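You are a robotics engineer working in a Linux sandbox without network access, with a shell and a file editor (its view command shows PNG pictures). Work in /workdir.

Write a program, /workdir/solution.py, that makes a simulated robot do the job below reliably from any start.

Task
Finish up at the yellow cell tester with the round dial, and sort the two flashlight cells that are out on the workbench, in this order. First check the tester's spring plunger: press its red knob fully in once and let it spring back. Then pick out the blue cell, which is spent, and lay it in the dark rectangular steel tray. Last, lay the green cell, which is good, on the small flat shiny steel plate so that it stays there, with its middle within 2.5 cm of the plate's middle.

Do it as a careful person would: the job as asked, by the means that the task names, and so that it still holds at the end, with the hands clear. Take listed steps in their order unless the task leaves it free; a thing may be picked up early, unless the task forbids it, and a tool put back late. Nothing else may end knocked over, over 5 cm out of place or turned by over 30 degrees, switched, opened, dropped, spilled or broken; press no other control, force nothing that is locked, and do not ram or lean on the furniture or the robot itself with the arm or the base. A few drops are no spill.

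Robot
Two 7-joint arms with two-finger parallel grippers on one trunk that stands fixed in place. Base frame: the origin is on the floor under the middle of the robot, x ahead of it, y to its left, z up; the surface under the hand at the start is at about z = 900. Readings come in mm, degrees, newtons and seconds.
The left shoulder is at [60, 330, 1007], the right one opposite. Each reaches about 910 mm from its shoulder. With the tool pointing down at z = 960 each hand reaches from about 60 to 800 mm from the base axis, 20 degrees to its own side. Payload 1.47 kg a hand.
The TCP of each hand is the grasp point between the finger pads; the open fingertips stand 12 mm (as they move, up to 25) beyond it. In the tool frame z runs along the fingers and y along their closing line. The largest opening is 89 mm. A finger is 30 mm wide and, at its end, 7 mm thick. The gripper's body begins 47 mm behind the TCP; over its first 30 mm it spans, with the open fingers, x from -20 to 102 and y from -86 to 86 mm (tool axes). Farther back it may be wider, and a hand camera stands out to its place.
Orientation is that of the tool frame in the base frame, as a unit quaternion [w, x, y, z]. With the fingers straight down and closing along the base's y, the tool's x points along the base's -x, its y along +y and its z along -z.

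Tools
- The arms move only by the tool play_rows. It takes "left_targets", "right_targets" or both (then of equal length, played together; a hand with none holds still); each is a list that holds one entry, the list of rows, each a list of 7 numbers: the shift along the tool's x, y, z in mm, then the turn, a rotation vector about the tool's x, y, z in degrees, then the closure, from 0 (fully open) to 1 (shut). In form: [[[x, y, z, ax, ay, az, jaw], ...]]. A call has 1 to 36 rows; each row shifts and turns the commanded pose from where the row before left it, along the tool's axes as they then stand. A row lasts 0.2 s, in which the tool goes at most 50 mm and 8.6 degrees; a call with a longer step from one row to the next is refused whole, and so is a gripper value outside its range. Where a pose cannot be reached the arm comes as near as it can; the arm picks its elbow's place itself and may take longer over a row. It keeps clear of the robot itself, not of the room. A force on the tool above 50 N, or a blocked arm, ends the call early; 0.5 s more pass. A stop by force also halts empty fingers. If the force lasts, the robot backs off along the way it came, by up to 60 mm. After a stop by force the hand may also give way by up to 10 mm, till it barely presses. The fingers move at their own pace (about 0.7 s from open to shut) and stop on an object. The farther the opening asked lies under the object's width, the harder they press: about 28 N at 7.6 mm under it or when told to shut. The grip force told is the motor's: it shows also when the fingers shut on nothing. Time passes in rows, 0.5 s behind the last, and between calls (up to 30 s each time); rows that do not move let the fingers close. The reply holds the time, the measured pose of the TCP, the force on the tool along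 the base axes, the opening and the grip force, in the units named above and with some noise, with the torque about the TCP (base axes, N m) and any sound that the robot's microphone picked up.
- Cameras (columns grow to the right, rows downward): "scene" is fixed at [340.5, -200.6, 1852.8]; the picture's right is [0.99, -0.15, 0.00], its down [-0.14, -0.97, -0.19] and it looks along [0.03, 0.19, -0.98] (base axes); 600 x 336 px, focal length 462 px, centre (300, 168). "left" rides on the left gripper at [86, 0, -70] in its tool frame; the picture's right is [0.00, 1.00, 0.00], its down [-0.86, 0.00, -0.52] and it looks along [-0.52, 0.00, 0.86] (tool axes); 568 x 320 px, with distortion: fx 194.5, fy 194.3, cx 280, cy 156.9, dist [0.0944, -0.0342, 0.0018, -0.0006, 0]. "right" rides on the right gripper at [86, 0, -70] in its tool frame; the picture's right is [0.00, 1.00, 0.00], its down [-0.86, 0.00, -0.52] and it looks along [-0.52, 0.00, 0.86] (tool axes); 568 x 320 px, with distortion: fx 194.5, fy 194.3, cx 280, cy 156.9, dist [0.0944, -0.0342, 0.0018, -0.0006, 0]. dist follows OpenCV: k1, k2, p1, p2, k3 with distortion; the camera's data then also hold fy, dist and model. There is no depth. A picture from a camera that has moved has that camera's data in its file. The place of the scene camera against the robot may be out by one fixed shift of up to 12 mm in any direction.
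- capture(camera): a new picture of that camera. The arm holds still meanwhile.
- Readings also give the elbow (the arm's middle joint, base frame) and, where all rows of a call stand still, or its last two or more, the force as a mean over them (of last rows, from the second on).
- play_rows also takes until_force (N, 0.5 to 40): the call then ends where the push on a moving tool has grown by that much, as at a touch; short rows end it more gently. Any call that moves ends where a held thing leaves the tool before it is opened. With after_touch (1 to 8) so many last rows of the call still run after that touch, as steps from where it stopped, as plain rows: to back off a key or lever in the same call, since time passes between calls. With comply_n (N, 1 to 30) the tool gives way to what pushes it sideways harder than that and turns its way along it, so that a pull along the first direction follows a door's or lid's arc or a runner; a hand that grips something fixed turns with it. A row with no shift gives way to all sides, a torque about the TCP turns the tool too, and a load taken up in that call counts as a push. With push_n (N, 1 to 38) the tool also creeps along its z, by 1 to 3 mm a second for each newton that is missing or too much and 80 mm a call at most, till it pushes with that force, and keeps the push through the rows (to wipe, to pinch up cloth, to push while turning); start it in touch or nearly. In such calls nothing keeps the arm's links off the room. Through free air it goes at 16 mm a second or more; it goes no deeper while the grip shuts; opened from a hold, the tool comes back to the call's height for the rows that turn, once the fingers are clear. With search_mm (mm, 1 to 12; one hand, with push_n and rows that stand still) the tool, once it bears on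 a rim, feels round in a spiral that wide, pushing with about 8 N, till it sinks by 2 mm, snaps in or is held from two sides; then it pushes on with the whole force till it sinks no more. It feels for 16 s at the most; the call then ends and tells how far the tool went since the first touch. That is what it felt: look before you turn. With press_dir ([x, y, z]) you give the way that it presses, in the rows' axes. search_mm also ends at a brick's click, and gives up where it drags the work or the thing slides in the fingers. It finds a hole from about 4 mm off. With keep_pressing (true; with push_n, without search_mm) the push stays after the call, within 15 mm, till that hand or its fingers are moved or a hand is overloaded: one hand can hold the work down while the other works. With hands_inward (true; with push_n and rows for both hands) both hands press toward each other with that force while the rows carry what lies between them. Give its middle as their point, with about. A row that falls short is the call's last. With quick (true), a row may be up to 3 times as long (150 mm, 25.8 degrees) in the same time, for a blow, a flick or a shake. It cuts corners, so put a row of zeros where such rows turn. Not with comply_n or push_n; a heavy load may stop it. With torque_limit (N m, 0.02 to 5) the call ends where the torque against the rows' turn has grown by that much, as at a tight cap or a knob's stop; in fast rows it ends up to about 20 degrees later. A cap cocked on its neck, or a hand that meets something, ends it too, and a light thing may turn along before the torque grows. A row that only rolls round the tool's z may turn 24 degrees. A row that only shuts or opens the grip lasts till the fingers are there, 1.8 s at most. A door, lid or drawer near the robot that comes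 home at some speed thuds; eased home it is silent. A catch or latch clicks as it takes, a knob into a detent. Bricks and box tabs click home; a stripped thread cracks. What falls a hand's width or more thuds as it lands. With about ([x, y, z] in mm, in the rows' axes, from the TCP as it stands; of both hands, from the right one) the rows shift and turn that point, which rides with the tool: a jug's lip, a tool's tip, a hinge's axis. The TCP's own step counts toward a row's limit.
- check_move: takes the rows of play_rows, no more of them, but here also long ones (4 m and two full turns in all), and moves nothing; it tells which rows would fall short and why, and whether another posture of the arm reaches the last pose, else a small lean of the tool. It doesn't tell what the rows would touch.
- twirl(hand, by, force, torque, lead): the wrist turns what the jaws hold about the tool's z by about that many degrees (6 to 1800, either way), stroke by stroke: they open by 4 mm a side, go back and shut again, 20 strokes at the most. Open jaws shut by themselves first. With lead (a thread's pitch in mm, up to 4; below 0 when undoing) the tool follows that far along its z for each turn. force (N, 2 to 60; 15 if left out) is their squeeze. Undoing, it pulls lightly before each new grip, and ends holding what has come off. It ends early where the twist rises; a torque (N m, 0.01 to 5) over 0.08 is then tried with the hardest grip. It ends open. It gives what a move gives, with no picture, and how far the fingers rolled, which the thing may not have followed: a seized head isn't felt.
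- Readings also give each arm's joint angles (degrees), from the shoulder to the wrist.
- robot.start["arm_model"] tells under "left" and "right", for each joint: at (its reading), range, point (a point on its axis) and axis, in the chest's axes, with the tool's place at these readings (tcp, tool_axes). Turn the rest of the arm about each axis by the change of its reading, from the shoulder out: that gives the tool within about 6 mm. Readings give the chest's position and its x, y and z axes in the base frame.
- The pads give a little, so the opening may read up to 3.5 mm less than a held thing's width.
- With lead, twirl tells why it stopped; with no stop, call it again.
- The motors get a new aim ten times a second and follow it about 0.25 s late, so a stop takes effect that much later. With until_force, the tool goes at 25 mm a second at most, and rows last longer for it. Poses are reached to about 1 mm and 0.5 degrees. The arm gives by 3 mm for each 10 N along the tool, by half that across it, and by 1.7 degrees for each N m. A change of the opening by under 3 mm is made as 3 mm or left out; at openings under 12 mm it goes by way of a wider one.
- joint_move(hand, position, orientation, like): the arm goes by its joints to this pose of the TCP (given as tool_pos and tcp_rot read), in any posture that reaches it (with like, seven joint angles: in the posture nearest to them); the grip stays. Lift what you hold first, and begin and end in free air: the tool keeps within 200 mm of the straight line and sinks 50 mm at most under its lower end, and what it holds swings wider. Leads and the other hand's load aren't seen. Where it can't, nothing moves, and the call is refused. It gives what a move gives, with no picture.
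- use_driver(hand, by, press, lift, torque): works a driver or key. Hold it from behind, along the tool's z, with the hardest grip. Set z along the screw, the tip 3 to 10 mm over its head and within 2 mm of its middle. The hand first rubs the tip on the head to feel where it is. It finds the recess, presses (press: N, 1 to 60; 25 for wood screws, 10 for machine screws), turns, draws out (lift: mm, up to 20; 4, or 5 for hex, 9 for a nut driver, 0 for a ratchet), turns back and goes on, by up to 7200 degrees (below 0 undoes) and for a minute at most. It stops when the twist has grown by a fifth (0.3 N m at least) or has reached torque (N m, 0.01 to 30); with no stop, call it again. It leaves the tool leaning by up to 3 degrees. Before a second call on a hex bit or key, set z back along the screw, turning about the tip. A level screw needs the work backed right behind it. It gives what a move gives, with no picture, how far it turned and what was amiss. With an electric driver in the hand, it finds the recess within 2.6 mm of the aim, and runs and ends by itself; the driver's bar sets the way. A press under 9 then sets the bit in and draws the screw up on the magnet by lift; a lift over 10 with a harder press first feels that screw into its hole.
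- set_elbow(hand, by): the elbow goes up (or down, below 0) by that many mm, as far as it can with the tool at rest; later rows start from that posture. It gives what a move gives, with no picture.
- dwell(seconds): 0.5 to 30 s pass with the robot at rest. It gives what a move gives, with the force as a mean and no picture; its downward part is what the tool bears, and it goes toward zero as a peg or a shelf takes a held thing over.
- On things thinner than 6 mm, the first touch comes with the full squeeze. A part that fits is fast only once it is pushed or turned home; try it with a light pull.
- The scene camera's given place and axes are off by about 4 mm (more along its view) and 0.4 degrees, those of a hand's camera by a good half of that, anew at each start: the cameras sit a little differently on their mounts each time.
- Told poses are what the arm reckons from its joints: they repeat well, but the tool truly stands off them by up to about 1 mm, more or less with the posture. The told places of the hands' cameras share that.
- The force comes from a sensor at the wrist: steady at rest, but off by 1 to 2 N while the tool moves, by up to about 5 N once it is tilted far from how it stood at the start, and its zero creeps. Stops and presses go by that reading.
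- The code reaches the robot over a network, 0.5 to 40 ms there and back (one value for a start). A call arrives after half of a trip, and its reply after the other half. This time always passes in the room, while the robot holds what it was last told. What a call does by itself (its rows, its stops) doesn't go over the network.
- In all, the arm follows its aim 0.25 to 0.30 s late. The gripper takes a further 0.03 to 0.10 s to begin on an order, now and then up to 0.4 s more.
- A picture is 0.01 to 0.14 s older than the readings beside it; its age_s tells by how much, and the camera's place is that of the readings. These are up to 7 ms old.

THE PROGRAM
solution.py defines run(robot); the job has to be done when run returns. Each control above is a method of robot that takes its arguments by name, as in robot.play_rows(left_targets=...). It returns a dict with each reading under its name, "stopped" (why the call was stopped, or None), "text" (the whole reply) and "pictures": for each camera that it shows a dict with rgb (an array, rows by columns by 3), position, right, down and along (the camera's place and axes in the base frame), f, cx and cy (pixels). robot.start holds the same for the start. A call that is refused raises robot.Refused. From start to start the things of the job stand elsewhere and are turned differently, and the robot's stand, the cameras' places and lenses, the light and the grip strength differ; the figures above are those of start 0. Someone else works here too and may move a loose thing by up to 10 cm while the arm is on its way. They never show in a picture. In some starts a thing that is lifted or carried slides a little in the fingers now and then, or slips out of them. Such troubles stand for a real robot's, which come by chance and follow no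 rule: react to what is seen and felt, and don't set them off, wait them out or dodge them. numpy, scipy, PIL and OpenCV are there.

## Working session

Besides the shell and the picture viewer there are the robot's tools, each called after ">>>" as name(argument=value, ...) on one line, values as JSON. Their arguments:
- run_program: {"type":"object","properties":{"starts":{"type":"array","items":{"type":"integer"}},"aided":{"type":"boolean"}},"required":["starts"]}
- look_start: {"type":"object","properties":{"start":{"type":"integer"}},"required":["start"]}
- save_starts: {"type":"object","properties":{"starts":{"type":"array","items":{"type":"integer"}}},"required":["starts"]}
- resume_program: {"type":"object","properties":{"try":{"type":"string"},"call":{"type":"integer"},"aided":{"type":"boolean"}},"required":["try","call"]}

Start 0 reads:
time_s: 0.0
left_tool_pos: [379.1, 98.3, 1115.6]
left_tcp_rot: [0.0, -0.001, 1.0, 0.0]
left_force: [0.0, 0.0, 0.0]
left_moment: [0.0, 0.0, 0.0]
left_gripper_width: 88.7
left_gripper_force: 0.1
left_joint angles: [49.0, -15.8, -10.8, 108.5, -2.9, 87.1, -141.2]
left_elbow: [47.9, 359.2, 1302.9]
right_tool_pos: [344.1, -187.7, 1158.2]
right_tcp_rot: [0.0, 0.0, 1.0, 0.0]
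right_force: [0.0, 0.0, 0.0]
right_moment: [0.0, 0.0, 0.0]
right_gripper_width: 88.7
right_gripper_force: 0.0
right_joint angles: [67.3, -32.7, -26.0, 111.1, -13.9, 98.6, -137.1]
right_elbow: [36.1, -448.0, 1279.0]
chest position: [0.0, 0.1, 1007.0]
chest axes: [[1.0, 0.0004, 0.0], [-0.0004, 1.0, 0.0], [0.0, 0.0, 1.0]]
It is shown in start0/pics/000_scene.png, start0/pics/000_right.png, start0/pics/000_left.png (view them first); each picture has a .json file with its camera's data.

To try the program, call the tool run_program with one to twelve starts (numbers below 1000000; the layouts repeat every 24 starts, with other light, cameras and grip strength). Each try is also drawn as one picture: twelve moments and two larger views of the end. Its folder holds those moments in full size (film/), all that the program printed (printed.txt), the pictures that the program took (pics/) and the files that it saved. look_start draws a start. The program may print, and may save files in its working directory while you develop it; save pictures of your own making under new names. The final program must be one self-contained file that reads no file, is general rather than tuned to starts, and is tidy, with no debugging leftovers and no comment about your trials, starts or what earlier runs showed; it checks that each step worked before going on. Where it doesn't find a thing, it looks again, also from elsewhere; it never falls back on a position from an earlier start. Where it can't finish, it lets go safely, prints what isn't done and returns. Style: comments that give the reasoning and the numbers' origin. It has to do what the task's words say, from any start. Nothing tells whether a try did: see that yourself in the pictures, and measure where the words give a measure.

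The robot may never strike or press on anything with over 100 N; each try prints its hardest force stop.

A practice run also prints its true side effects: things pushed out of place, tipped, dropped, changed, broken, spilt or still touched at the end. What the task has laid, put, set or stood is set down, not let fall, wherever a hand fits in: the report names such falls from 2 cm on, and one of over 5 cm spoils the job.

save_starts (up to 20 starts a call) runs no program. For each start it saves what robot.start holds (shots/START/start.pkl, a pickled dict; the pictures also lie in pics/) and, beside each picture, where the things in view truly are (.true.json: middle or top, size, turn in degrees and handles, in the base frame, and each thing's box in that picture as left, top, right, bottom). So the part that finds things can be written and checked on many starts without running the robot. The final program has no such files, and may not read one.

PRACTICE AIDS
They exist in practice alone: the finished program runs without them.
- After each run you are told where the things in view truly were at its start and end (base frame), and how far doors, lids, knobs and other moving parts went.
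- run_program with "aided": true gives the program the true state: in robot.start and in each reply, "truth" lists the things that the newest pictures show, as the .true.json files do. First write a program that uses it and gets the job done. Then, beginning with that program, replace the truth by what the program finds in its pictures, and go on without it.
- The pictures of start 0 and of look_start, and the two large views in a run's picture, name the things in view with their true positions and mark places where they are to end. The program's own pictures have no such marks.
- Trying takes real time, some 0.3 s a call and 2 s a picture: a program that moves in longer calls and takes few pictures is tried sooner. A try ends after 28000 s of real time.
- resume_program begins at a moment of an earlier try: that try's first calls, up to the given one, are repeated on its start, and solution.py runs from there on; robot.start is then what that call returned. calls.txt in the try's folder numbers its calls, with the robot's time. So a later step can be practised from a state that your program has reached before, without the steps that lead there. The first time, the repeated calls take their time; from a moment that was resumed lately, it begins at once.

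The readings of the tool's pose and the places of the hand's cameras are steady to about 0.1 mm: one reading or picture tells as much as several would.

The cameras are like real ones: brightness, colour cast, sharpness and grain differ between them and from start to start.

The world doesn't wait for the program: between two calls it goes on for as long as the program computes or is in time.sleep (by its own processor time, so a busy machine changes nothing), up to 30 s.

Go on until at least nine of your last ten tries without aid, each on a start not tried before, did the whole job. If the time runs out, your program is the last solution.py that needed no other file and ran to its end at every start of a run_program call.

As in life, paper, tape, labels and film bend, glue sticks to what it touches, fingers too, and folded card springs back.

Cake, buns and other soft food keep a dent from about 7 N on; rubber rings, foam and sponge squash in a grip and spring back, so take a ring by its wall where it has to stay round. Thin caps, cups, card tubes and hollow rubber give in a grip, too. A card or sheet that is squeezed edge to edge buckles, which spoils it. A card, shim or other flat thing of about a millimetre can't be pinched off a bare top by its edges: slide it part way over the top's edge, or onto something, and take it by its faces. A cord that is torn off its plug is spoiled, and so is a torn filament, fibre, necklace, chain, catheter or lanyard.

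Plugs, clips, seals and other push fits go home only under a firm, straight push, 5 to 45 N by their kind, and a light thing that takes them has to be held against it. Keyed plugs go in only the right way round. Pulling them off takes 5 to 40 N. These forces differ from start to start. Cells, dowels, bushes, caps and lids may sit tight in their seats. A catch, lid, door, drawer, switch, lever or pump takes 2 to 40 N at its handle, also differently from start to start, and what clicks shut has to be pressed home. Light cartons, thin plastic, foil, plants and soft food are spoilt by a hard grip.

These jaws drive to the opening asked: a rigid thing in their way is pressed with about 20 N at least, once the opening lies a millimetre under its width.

```bash
cd /workdir; ls -laR . | head -50; cat start0/pics/*.json; nproc; python3 -c "import cv2, numpy, scipy; print(cv2.__version__, numpy.__version__, scipy.__version__)"; pip list 2>/dev/null
```

```text
.:
total 16
drwxr-xr-x  4 agent agent 4096 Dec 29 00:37 .
drwxr-xr-x 22 root  root  4096 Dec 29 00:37 ..
drwxr-xr-x  2 agent agent 4096 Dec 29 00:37 pics
drwxr-xr-x  3 agent agent 4096 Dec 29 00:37 start0

./pics:
total 8
drwxr-xr-x 2 agent agent 4096 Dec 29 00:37 .
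drwxr-xr-x 4 agent agent 4096 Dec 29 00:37 ..

./start0:
total 12
drwxr-xr-x 3 agent agent 4096 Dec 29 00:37 .
drwxr-xr-x 4 agent agent 4096 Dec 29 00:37 ..
drwxr-xr-x 2 agent agent 4096 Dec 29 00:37 pics

./start0/pics:
total 808
drwxr-xr-x 2 agent agent   4096 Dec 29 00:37 .
drwxr-xr-x 3 agent agent   4096 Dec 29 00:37 ..
-rw-r--r-- 1 agent agent    272 Jan  1  1970 000_left.json
-rw-r--r-- 1 agent agent 250379 Jan  1  1970 000_left.png
-rw-r--r-- 1 agent agent    275 Jan  1  1970 000_right.json
-rw-r--r-- 1 agent agent 250730 Jan  1  1970 000_right.png
-rw-r--r-- 1 agent agent    196 Jan  1  1970 000_scene.json
-rw-r--r-- 1 agent agent 296211 Jan  1  1970 000_scene.png
{"position": [293.8, 98.5, 1186.5], "right": [-0.0023, 1.0, -0.0011], "down": [0.8563, 0.0025, 0.5165], "along": [0.5165, 0.0002, -0.8563], "f": 194.5, "cx": 280.0, "cy": 156.9, "fy": 194.3, "dist": [0.0944, -0.0342, 0.0018, -0.0006, 0], "model": "radial", "age_s": 0.023}{"position": [257.9, -188.3, 1229.0], "right": [-0.0004, 1.0, -0.0016], "down": [0.8555, 0.0012, 0.5179], "along": [0.5179, -0.0011, -0.8555], "f": 194.5, "cx": 280.0, "cy": 156.9, "fy": 194.3, "dist": [0.0944, -0.0342, 0.0018, -0.0006, 0], "model": "radial", "age_s": 0.025}{"position": [340.5, -200.6, 1852.8], "right": [0.9891, -0.1473, 0.0], "down": [-0.1447, -0.9715, -0.1875], "along": [0.0276, 0.1855, -0.9823], "f": 461.6, "cx": 300.0, "cy": 168.0, "age_s": 0.09}2
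4.12.0 2.3.5 1.16.1
```

View /workdir/start0/pics/000_scene.png

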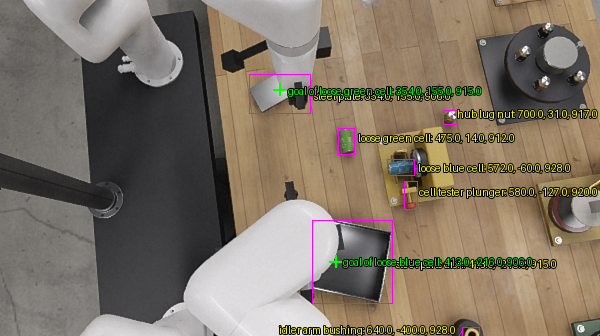

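View /workdir/start0/pics/000_right.png

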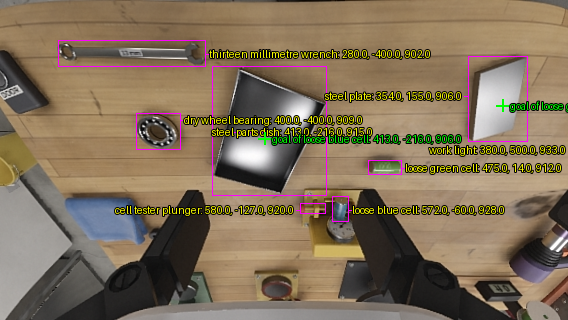

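View /workdir/start0/pics/000_left.png

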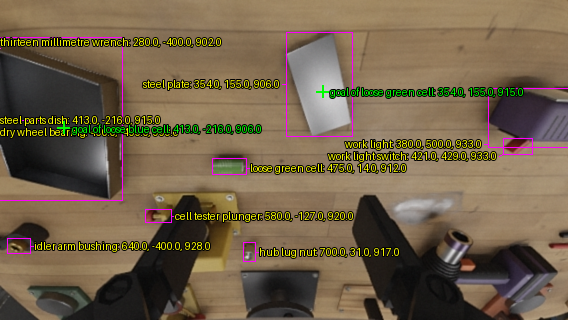

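>>> save_starts(starts=[0,1,2,3,4,5,6,7,8,9,10,11,12,13,14,15,16,17,18,19])

```text
shots/0: start.pkl, pics/000_scene.true.json, pics/000_right.true.json, pics/000_left.true.json
shots/1: start.pkl, pics/000_scene.true.json, pics/000_right.true.json, pics/000_left.true.json
shots/2: start.pkl, pics/000_scene.true.json, pics/000_right.true.json, pics/000_left.true.json
shots/3: start.pkl, pics/000_scene.true.json, pics/000_right.true.json, pics/000_left.true.json
shots/4: start.pkl, pics/000_scene.true.json, pics/000_right.true.json, pics/000_left.true.json
shots/5: start.pkl, pics/000_scene.true.json, pics/000_right.true.json, pics/000_left.true.json
shots/6: start.pkl, pics/000_scene.true.json, pics/000_right.true.json, pics/000_left.true.json
shots/7: start.pkl, pics/000_scene.true.json, pics/000_right.true.json, pics/000_left.true.json
shots/8: start.pkl, pics/000_scene.true.json, pics/000_right.true.json, pics/000_left.true.json
shots/9: start.pkl, pics/000_scene.true.json, pics/000_right.true.json, pics/000_left.true.json
shots/10: start.pkl, pics/000_scene.true.json, pics/000_right.true.json, pics/000_left.true.json
shots/11: start.pkl, pics/000_scene.true.json, pics/000_right.true.json, pics/000_left.true.json
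shots/12: start.pkl, pics/000_scene.true.json, pics/000_right.true.json, pics/000_left.true.json
shots/13: start.pkl, pics/000_scene.true.json, pics/000_right.true.json, pics/000_left.true.json
shots/14: start.pkl, pics/000_scene.true.json, pics/000_right.true.json, pics/000_left.true.json
shots/15: start.pkl, pics/000_scene.true.json, pics/000_right.true.json, pics/000_left.true.json
shots/16: start.pkl, pics/000_scene.true.json, pics/000_right.true.json, pics/000_left.true.json
shots/17: start.pkl, pics/000_scene.true.json, pics/000_right.true.json, pics/000_left.true.json
shots/18: start.pkl, pics/000_scene.true.json, pics/000_right.true.json, pics/000_left.true.json
shots/19: start.pkl, pics/000_scene.true.json, pics/000_right.true.json, pics/000_left.true.json
```

>>> save_starts(starts=[20,21,22,23,24,25,26,27,28,29,30,31,32,33,34,35,36,37,38,39])

```text
shots/20: start.pkl, pics/000_scene.true.json, pics/000_right.true.json, pics/000_left.true.json
shots/21: start.pkl, pics/000_scene.true.json, pics/000_right.true.json, pics/000_left.true.json
shots/22: start.pkl, pics/000_scene.true.json, pics/000_right.true.json, pics/000_left.true.json
shots/23: start.pkl, pics/000_scene.true.json, pics/000_right.true.json, pics/000_left.true.json
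shots/24: start.pkl, pics/000_scene.true.json, pics/000_right.true.json, pics/000_left.true.json
shots/25: start.pkl, pics/000_scene.true.json, pics/000_right.true.json, pics/000_left.true.json
shots/26: start.pkl, pics/000_scene.true.json, pics/000_right.true.json, pics/000_left.true.json
shots/27: start.pkl, pics/000_scene.true.json, pics/000_right.true.json, pics/000_left.true.json
shots/28: start.pkl, pics/000_scene.true.json, pics/000_right.true.json, pics/000_left.true.json
shots/29: start.pkl, pics/000_scene.true.json, pics/000_right.true.json, pics/000_left.true.json
shots/30: start.pkl, pics/000_scene.true.json, pics/000_right.true.json, pics/000_left.true.json
shots/31: start.pkl, pics/000_scene.true.json, pics/000_right.true.json, pics/000_left.true.json
shots/32: start.pkl, pics/000_scene.true.json, pics/000_right.true.json, pics/000_left.true.json
shots/33: start.pkl, pics/000_scene.true.json, pics/000_right.true.json, pics/000_left.true.json
shots/34: start.pkl, pics/000_scene.true.json, pics/000_right.true.json, pics/000_left.true.json
shots/35: start.pkl, pics/000_scene.true.json, pics/000_right.true.json, pics/000_left.true.json
shots/36: start.pkl, pics/000_scene.true.json, pics/000_right.true.json, pics/000_left.true.json
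shots/37: start.pkl, pics/000_scene.true.json, pics/000_right.true.json, pics/000_left.true.json
shots/38: start.pkl, pics/000_scene.true.json, pics/000_right.true.json, pics/000_left.true.json
shots/39: start.pkl, pics/000_scene.true.json, pics/000_right.true.json, pics/000_left.true.json
```

```bash
cd /workdir; ls -R shots/0; cat shots/0/pics/000_scene.true.json; echo; python3 -c "
import pickle
s=pickle.load(open('shots/0/start.pkl','rb'))
for k,v in s.items():
    if k=='pictures':
        for c,p in v.items():
            print(c,{a:(b if a!='rgb' else b.shape) for a,b in p.items()})
    else: print(k,repr(v))
"
```

```text
shots/0:
pics
start.pkl

shots/0/pics:
000_left.json
000_left.png
000_left.true.json
000_right.json
000_right.png
000_right.true.json
000_scene.json
000_scene.png
000_scene.true.json
{"time_s": 0.0, "things": [{"name": "cell tester plunger", "centre": [580.0, -127.0, 920.0], "handles": [[580.0, -145.0, 920.0]], "moves": "slides", "axis": [0.0, 1.0, 0.0], "now": -0.0, "shut_open": [0.0, 12.0], "box": [404, 181, 417, 209]}, {"name": "loose blue cell", "centre": [572.0, -60.0, 928.0], "size": [50.0, 24.0, 24.0], "yaw": -180.0, "tilt": 0, "foot_top_z": [916.0, 940.0], "box": [387, 159, 414, 175]}, {"name": "steel parts dish", "centre": [413.0, -216.0, 915.0], "size": [140.0, 200.0, 30.0], "yaw": 69.0, "tilt": 0, "foot_top_z": [900.0, 930.0], "box": [312, 220, 392, 303]}, {"name": "loose green cell", "centre": [475.0, 14.0, 912.0], "size": [50.0, 24.0, 24.0], "yaw": 90.0, "tilt": 0, "foot_top_z": [900.0, 924.0], "box": [338, 128, 354, 154]}, {"name": "steel plate", "centre": [354.0, 155.0, 906.0], "size": [120.0, 60.0, 12.0], "yaw": 21.0, "tilt": 0, "foot_top_z": [900.0, 912.0], "box": [249, 74, 310, 113]}, {"name": "dry wheel bearing", "centre": [400.0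, -400.0, 909.0], "size": [64.0, 56.0, 17.0], "yaw": 90.0, "tilt": 0, "foot_top_z": [900.0, 917.0]}, {"name": "thirteen millimetre wrench", "centre": [280.0, -400.0, 902.0], "size": [201.0, 28.0, 6.0], "yaw": 90.0, "tilt": 0, "foot_top_z": [899.0, 906.0]}, {"name": "work light switch", "centre": [421.0, 429.0, 933.0], "handles": [[428.0, 426.0, 933.0]], "moves": "turns", "axis": [0.0, 0.0, 1.0], "pivot": [408.0, 435.0, 933.0], "now": -24.0, "shut_open": [-24.0, 24.0]}, {"name": "hub lug nut", "centre": [700.0, 31.0, 917.0], "size": [24.0, 21.0, 34.0], "yaw": 90.0, "tilt": 0, "foot_top_z": [900.0, 934.0], "box": [443, 110, 457, 124]}, {"name": "idler arm bushing", "centre": [640.0, -400.0, 928.0], "moves": "slides", "axis": [0.0, 0.0, -1.0], "now": 0.0, "shut_open": [0.0, 12.0], "box": [462, 327, 479, 336]}, {"name": "work light", "centre": [380.0, 500.0, 933.0], "size": [90.0, 66.0, 200.0], "yaw": -180.0, "tilt": 90, "foot_top_z": [900.0, 966.0], "handles": [[380.0, 530.0, 933.0]]}]}
stopped None
text 'time_s: 0.0\nleft_tool_pos: [379.1, 98.3, 1115.6]\nleft_tcp_rot: [0.0, -0.001, 1.0, 0.0]\nleft_force: [0.0, 0.0, 0.0]\nleft_moment: [0.0, 0.0, 0.0]\nleft_gripper_width: 88.7\nleft_gripper_force: 0.1\nleft_joint angles: [49.0, -15.8, -10.8, 108.5, -2.9, 87.1, -141.2]\nleft_elbow: [47.9, 359.2, 1302.9]\nright_tool_pos: [344.1, -187.7, 1158.2]\nright_tcp_rot: [0.0, 0.0, 1.0, 0.0]\nright_force: [0.0, 0.0, 0.0]\nright_moment: [0.0, 0.0, 0.0]\nright_gripper_width: 88.7\nright_gripper_force: 0.0\nright_joint angles: [67.3, -32.7, -26.0, 111.1, -13.9, 98.6, -137.1]\nright_elbow: [36.1, -448.0, 1279.0]\nchest position: [0.0, 0.1, 1007.0]\nchest axes: [[1.0, 0.0004, 0.0], [-0.0004, 1.0, 0.0], [0.0, 0.0, 1.0]]'
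time_s 0.0
left_tool_pos [379.1, 98.3, 1115.6]
left_tcp_rot [0.0, -0.001, 1.0, 0.0]
left_force [0.0, 0.0, 0.0]
left_moment [0.0, 0.0, 0.0]
left_gripper_width 88.7
left_gripper_force 0.1
left_joint angles [49.0, -15.8, -10.8, 108.5, -2.9, 87.1, -141.2]
left_elbow [47.9, 359.2, 1302.9]
right_tool_pos [344.1, -187.7, 1158.2]
right_tcp_rot [0.0, 0.0, 1.0, 0.0]
right_force [0.0, 0.0, 0.0]
right_moment [0.0, 0.0, 0.0]
right_gripper_width 88.7
right_gripper_force 0.0
right_joint angles [67.3, -32.7, -26.0, 111.1, -13.9, 98.6, -137.1]
right_elbow [36.1, -448.0, 1279.0]
chest position [0.0, 0.1, 1007.0]
chest axes [[1.0, 0.0004, 0.0], [-0.0004, 1.0, 0.0], [0.0, 0.0, 1.0]]
scene {'position': array([ 340.5, -200.6, 1852.8]), 'right': array([ 0.9891, -0.1473,  0.    ]), 'down': array([-0.1447, -0.9715, -0.1875]), 'along': array([ 0.0276,  0.1855, -0.9823]), 'f': 461.6, 'cx': 300.0, 'cy': 168.0, 'age_s': 0.09, 'rgb': (336, 600, 3)}
right {'position': array([ 257.9, -188.3, 1229. ]), 'right': array([-4.0e-04,  1.0e+00, -1.6e-03]), 'down': array([0.8555, 0.0012, 0.5179]), 'along': array([ 0.5179, -0.0011, -0.8555]), 'f': 194.5, 'cx': 280.0, 'cy': 156.9, 'fy': 194.3, 'dist': array([ 0.0944, -0.0342,  0.0018, -0.0006,  0.    ]), 'model': 'radial', 'age_s': 0.025, 'rgb': (320, 568, 3)}
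left {'position': array([ 293.8,   98.5, 1186.5]), 'right': array([-0.0023,  1.    , -0.0011]), 'down': array([0.8563, 0.0025, 0.5165]), 'along': array([ 5.165e-01,  2.000e-04, -8.563e-01]), 'f': 194.5, 'cx': 280.0, 'cy': 156.9, 'fy': 194.3, 'dist': array([ 0.0944, -0.0342,  0.0018, -0.0006,  0.    ]), 'model': 'radial', 'age_s': 0.023, 'rgb': (320, 568, 3)}
arm_model {'left': {'at': [49.03, -15.8, -10.83, 108.5, -2.93, 87.09, -141.16], 'range': [[-175.0, 175.0], [-116.0, 118.0], [-175.0, 175.0], [-3.0, 181.0], [-175.0, 175.0], [-95.0, 178.0], [-175.0, 175.0]], 'point': [[60.0, 330.0, 0.0], [60.0, 330.0, 0.0], [7.7, 390.3, 281.9], [47.7, 359.3, 296.0], [320.0, 145.8, 355.6], [320.0, 145.8, 355.6], [379.2, 98.2, 258.5]], 'axis': [[0.0, 0.0, -1.0], [0.755, 0.6557, 0.0], [0.1786, -0.2056, -0.9622], [0.623, 0.7805, -0.0512], [-0.7789, 0.6251, 0.0516], [0.6259, 0.7799, -0.0002], [0.0007, -0.0003, 1.0]], 'slides': [False, False, False, False, False, False, False], 'tcp': [379.1, 98.3, 108.7], 'tool_axes': [[-1.0, -0.0016, 0.0007], [-0.0016, 1.0, 0.0003], [-0.0007, 0.0003, -1.0]]}, 'right': {'at': [67.32, -32.7, -26.02, 111.06, -13.88, 98.64, -137.14], 'range': [[-175.0, 175.0], [-116.0, 118.0], [-175.0, 175.0], [-3.0, 181.0], [-175.0, 175.0], [-95.0, 178.0], [-175.0, 175.0]], 'point': [[60.0, -330.0, 0.0], [60.0, -330.0, 0.0], [-1.0, -476.0, 246.6], [35.5, -448.3, 272.1], [288.0, -239.3, 398.0], [288.0, -239.3, 398.0], [343.8, -187.6, 301.0]], 'axis': [[0.0, 0.0, 1.0], [-0.9227, 0.3856, 0.0], [-0.2083, -0.4984, 0.8415], [-0.6869, 0.6871, 0.237], [0.7246, 0.6725, 0.1506], [-0.6802, 0.733, -0.0003], [0.0004, 0.0, -1.0]], 'slides': [False, False, False, False, False, False, False], 'tcp': [343.9, -187.6, 151.2], 'tool_axes': [[-1.0, 0.0, -0.0004], [0.0, 1.0, 0.0], [0.0004, 0.0, -1.0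]]}}
```

```bash
cd /workdir; cat > dump.py <<'E'
import json,pickle,glob,sys
for s in range(40):
    th={}
    for c in ['scene','left','right']:
        for t in json.load(open(f'shots/{s}/pics/000_{c}.true.json'))['things']:
            th[t['name']]=t
    st=pickle.load(open(f'shots/{s}/start.pkl','rb'))
    print('---',s,st['left_tool_pos'],st['right_tool_pos'],st['chest position'], st['scene']['position'].round(), st['scene']['along'].round(2), st['scene']['f'])
    for n in ['cell tester plunger','loose blue cell','loose green cell','steel parts dish','steel plate']:
        t=th.get(n)
        if t: print('   ',n,{k:v for k,v in t.items() if k not in('name','box','moves','foot_top_z')})
        else: print('   ',n,'MISSING')
    print('    others',[(n,t['centre']) for n,t in th.items() if n not in ['cell tester plunger','loose blue cell','loose green cell','steel parts dish','steel plate']])
E
python3 dump.py | head -175
```

```text
Traceback (most recent call last):
  File "/workdir/dump.py", line 8, in <module>
    print('---',s,st['left_tool_pos'],st['right_tool_pos'],st['chest position'], st['scene']['position'].round(), st['scene']['along'].round(2), st['scene']['f'])
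                                                                                 ~~^^^^^^^^^
KeyError: 'scene'
```

```bash
cd /workdir; mkdir -p v; cat > mont.py <<'E'
import pickle,cv2,numpy as np,sys
def mont(starts,cam,out,cols=3,sc=1):
    ims=[]
    for s in starts:
        st=pickle.load(open(f'shots/{s}/start.pkl','rb'))
        im=st[cam]['rgb'][:,:,::-1].copy()
        im=cv2.resize(im,None,fx=sc,fy=sc,interpolation=cv2.INTER_CUBIC)
        cv2.putText(im,str(s),(5,20),0,0.7,(0,0,255),2)
        ims.append(im)
    while len(ims)%cols: ims.append(ims[0]*0)
    cv2.imwrite(out,np.vstack([np.hstack(ims[i:i+cols]) for i in range(0,len(ims),cols)]))
mont(range(12),'scene','v/s0.png')
mont(range(12,24),'scene','v/s1.png')
mont(range(12),'left','v/l0.png')
mont(range(12),'right','v/r0.png')
E
python3 mont.py
```

```text
Traceback (most recent call last):
  File "/workdir/mont.py", line 12, in <module>
    mont(range(12),'scene','v/s0.png')
    ~~~~^^^^^^^^^^^^^^^^^^^^^^^^^^^^^^
  File "/workdir/mont.py", line 6, in mont
    im=st[cam]['rgb'][:,:,::-1].copy()
       ~~^^^^^
KeyError: 'scene'
```

View /workdir/v/s0.png

```text
The path /workdir/v/s0.png does not exist. Please provide a valid path.
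```

View /workdir/v/s1.png

```text
The path /workdir/v/s1.png does not exist. Please provide a valid path.
```

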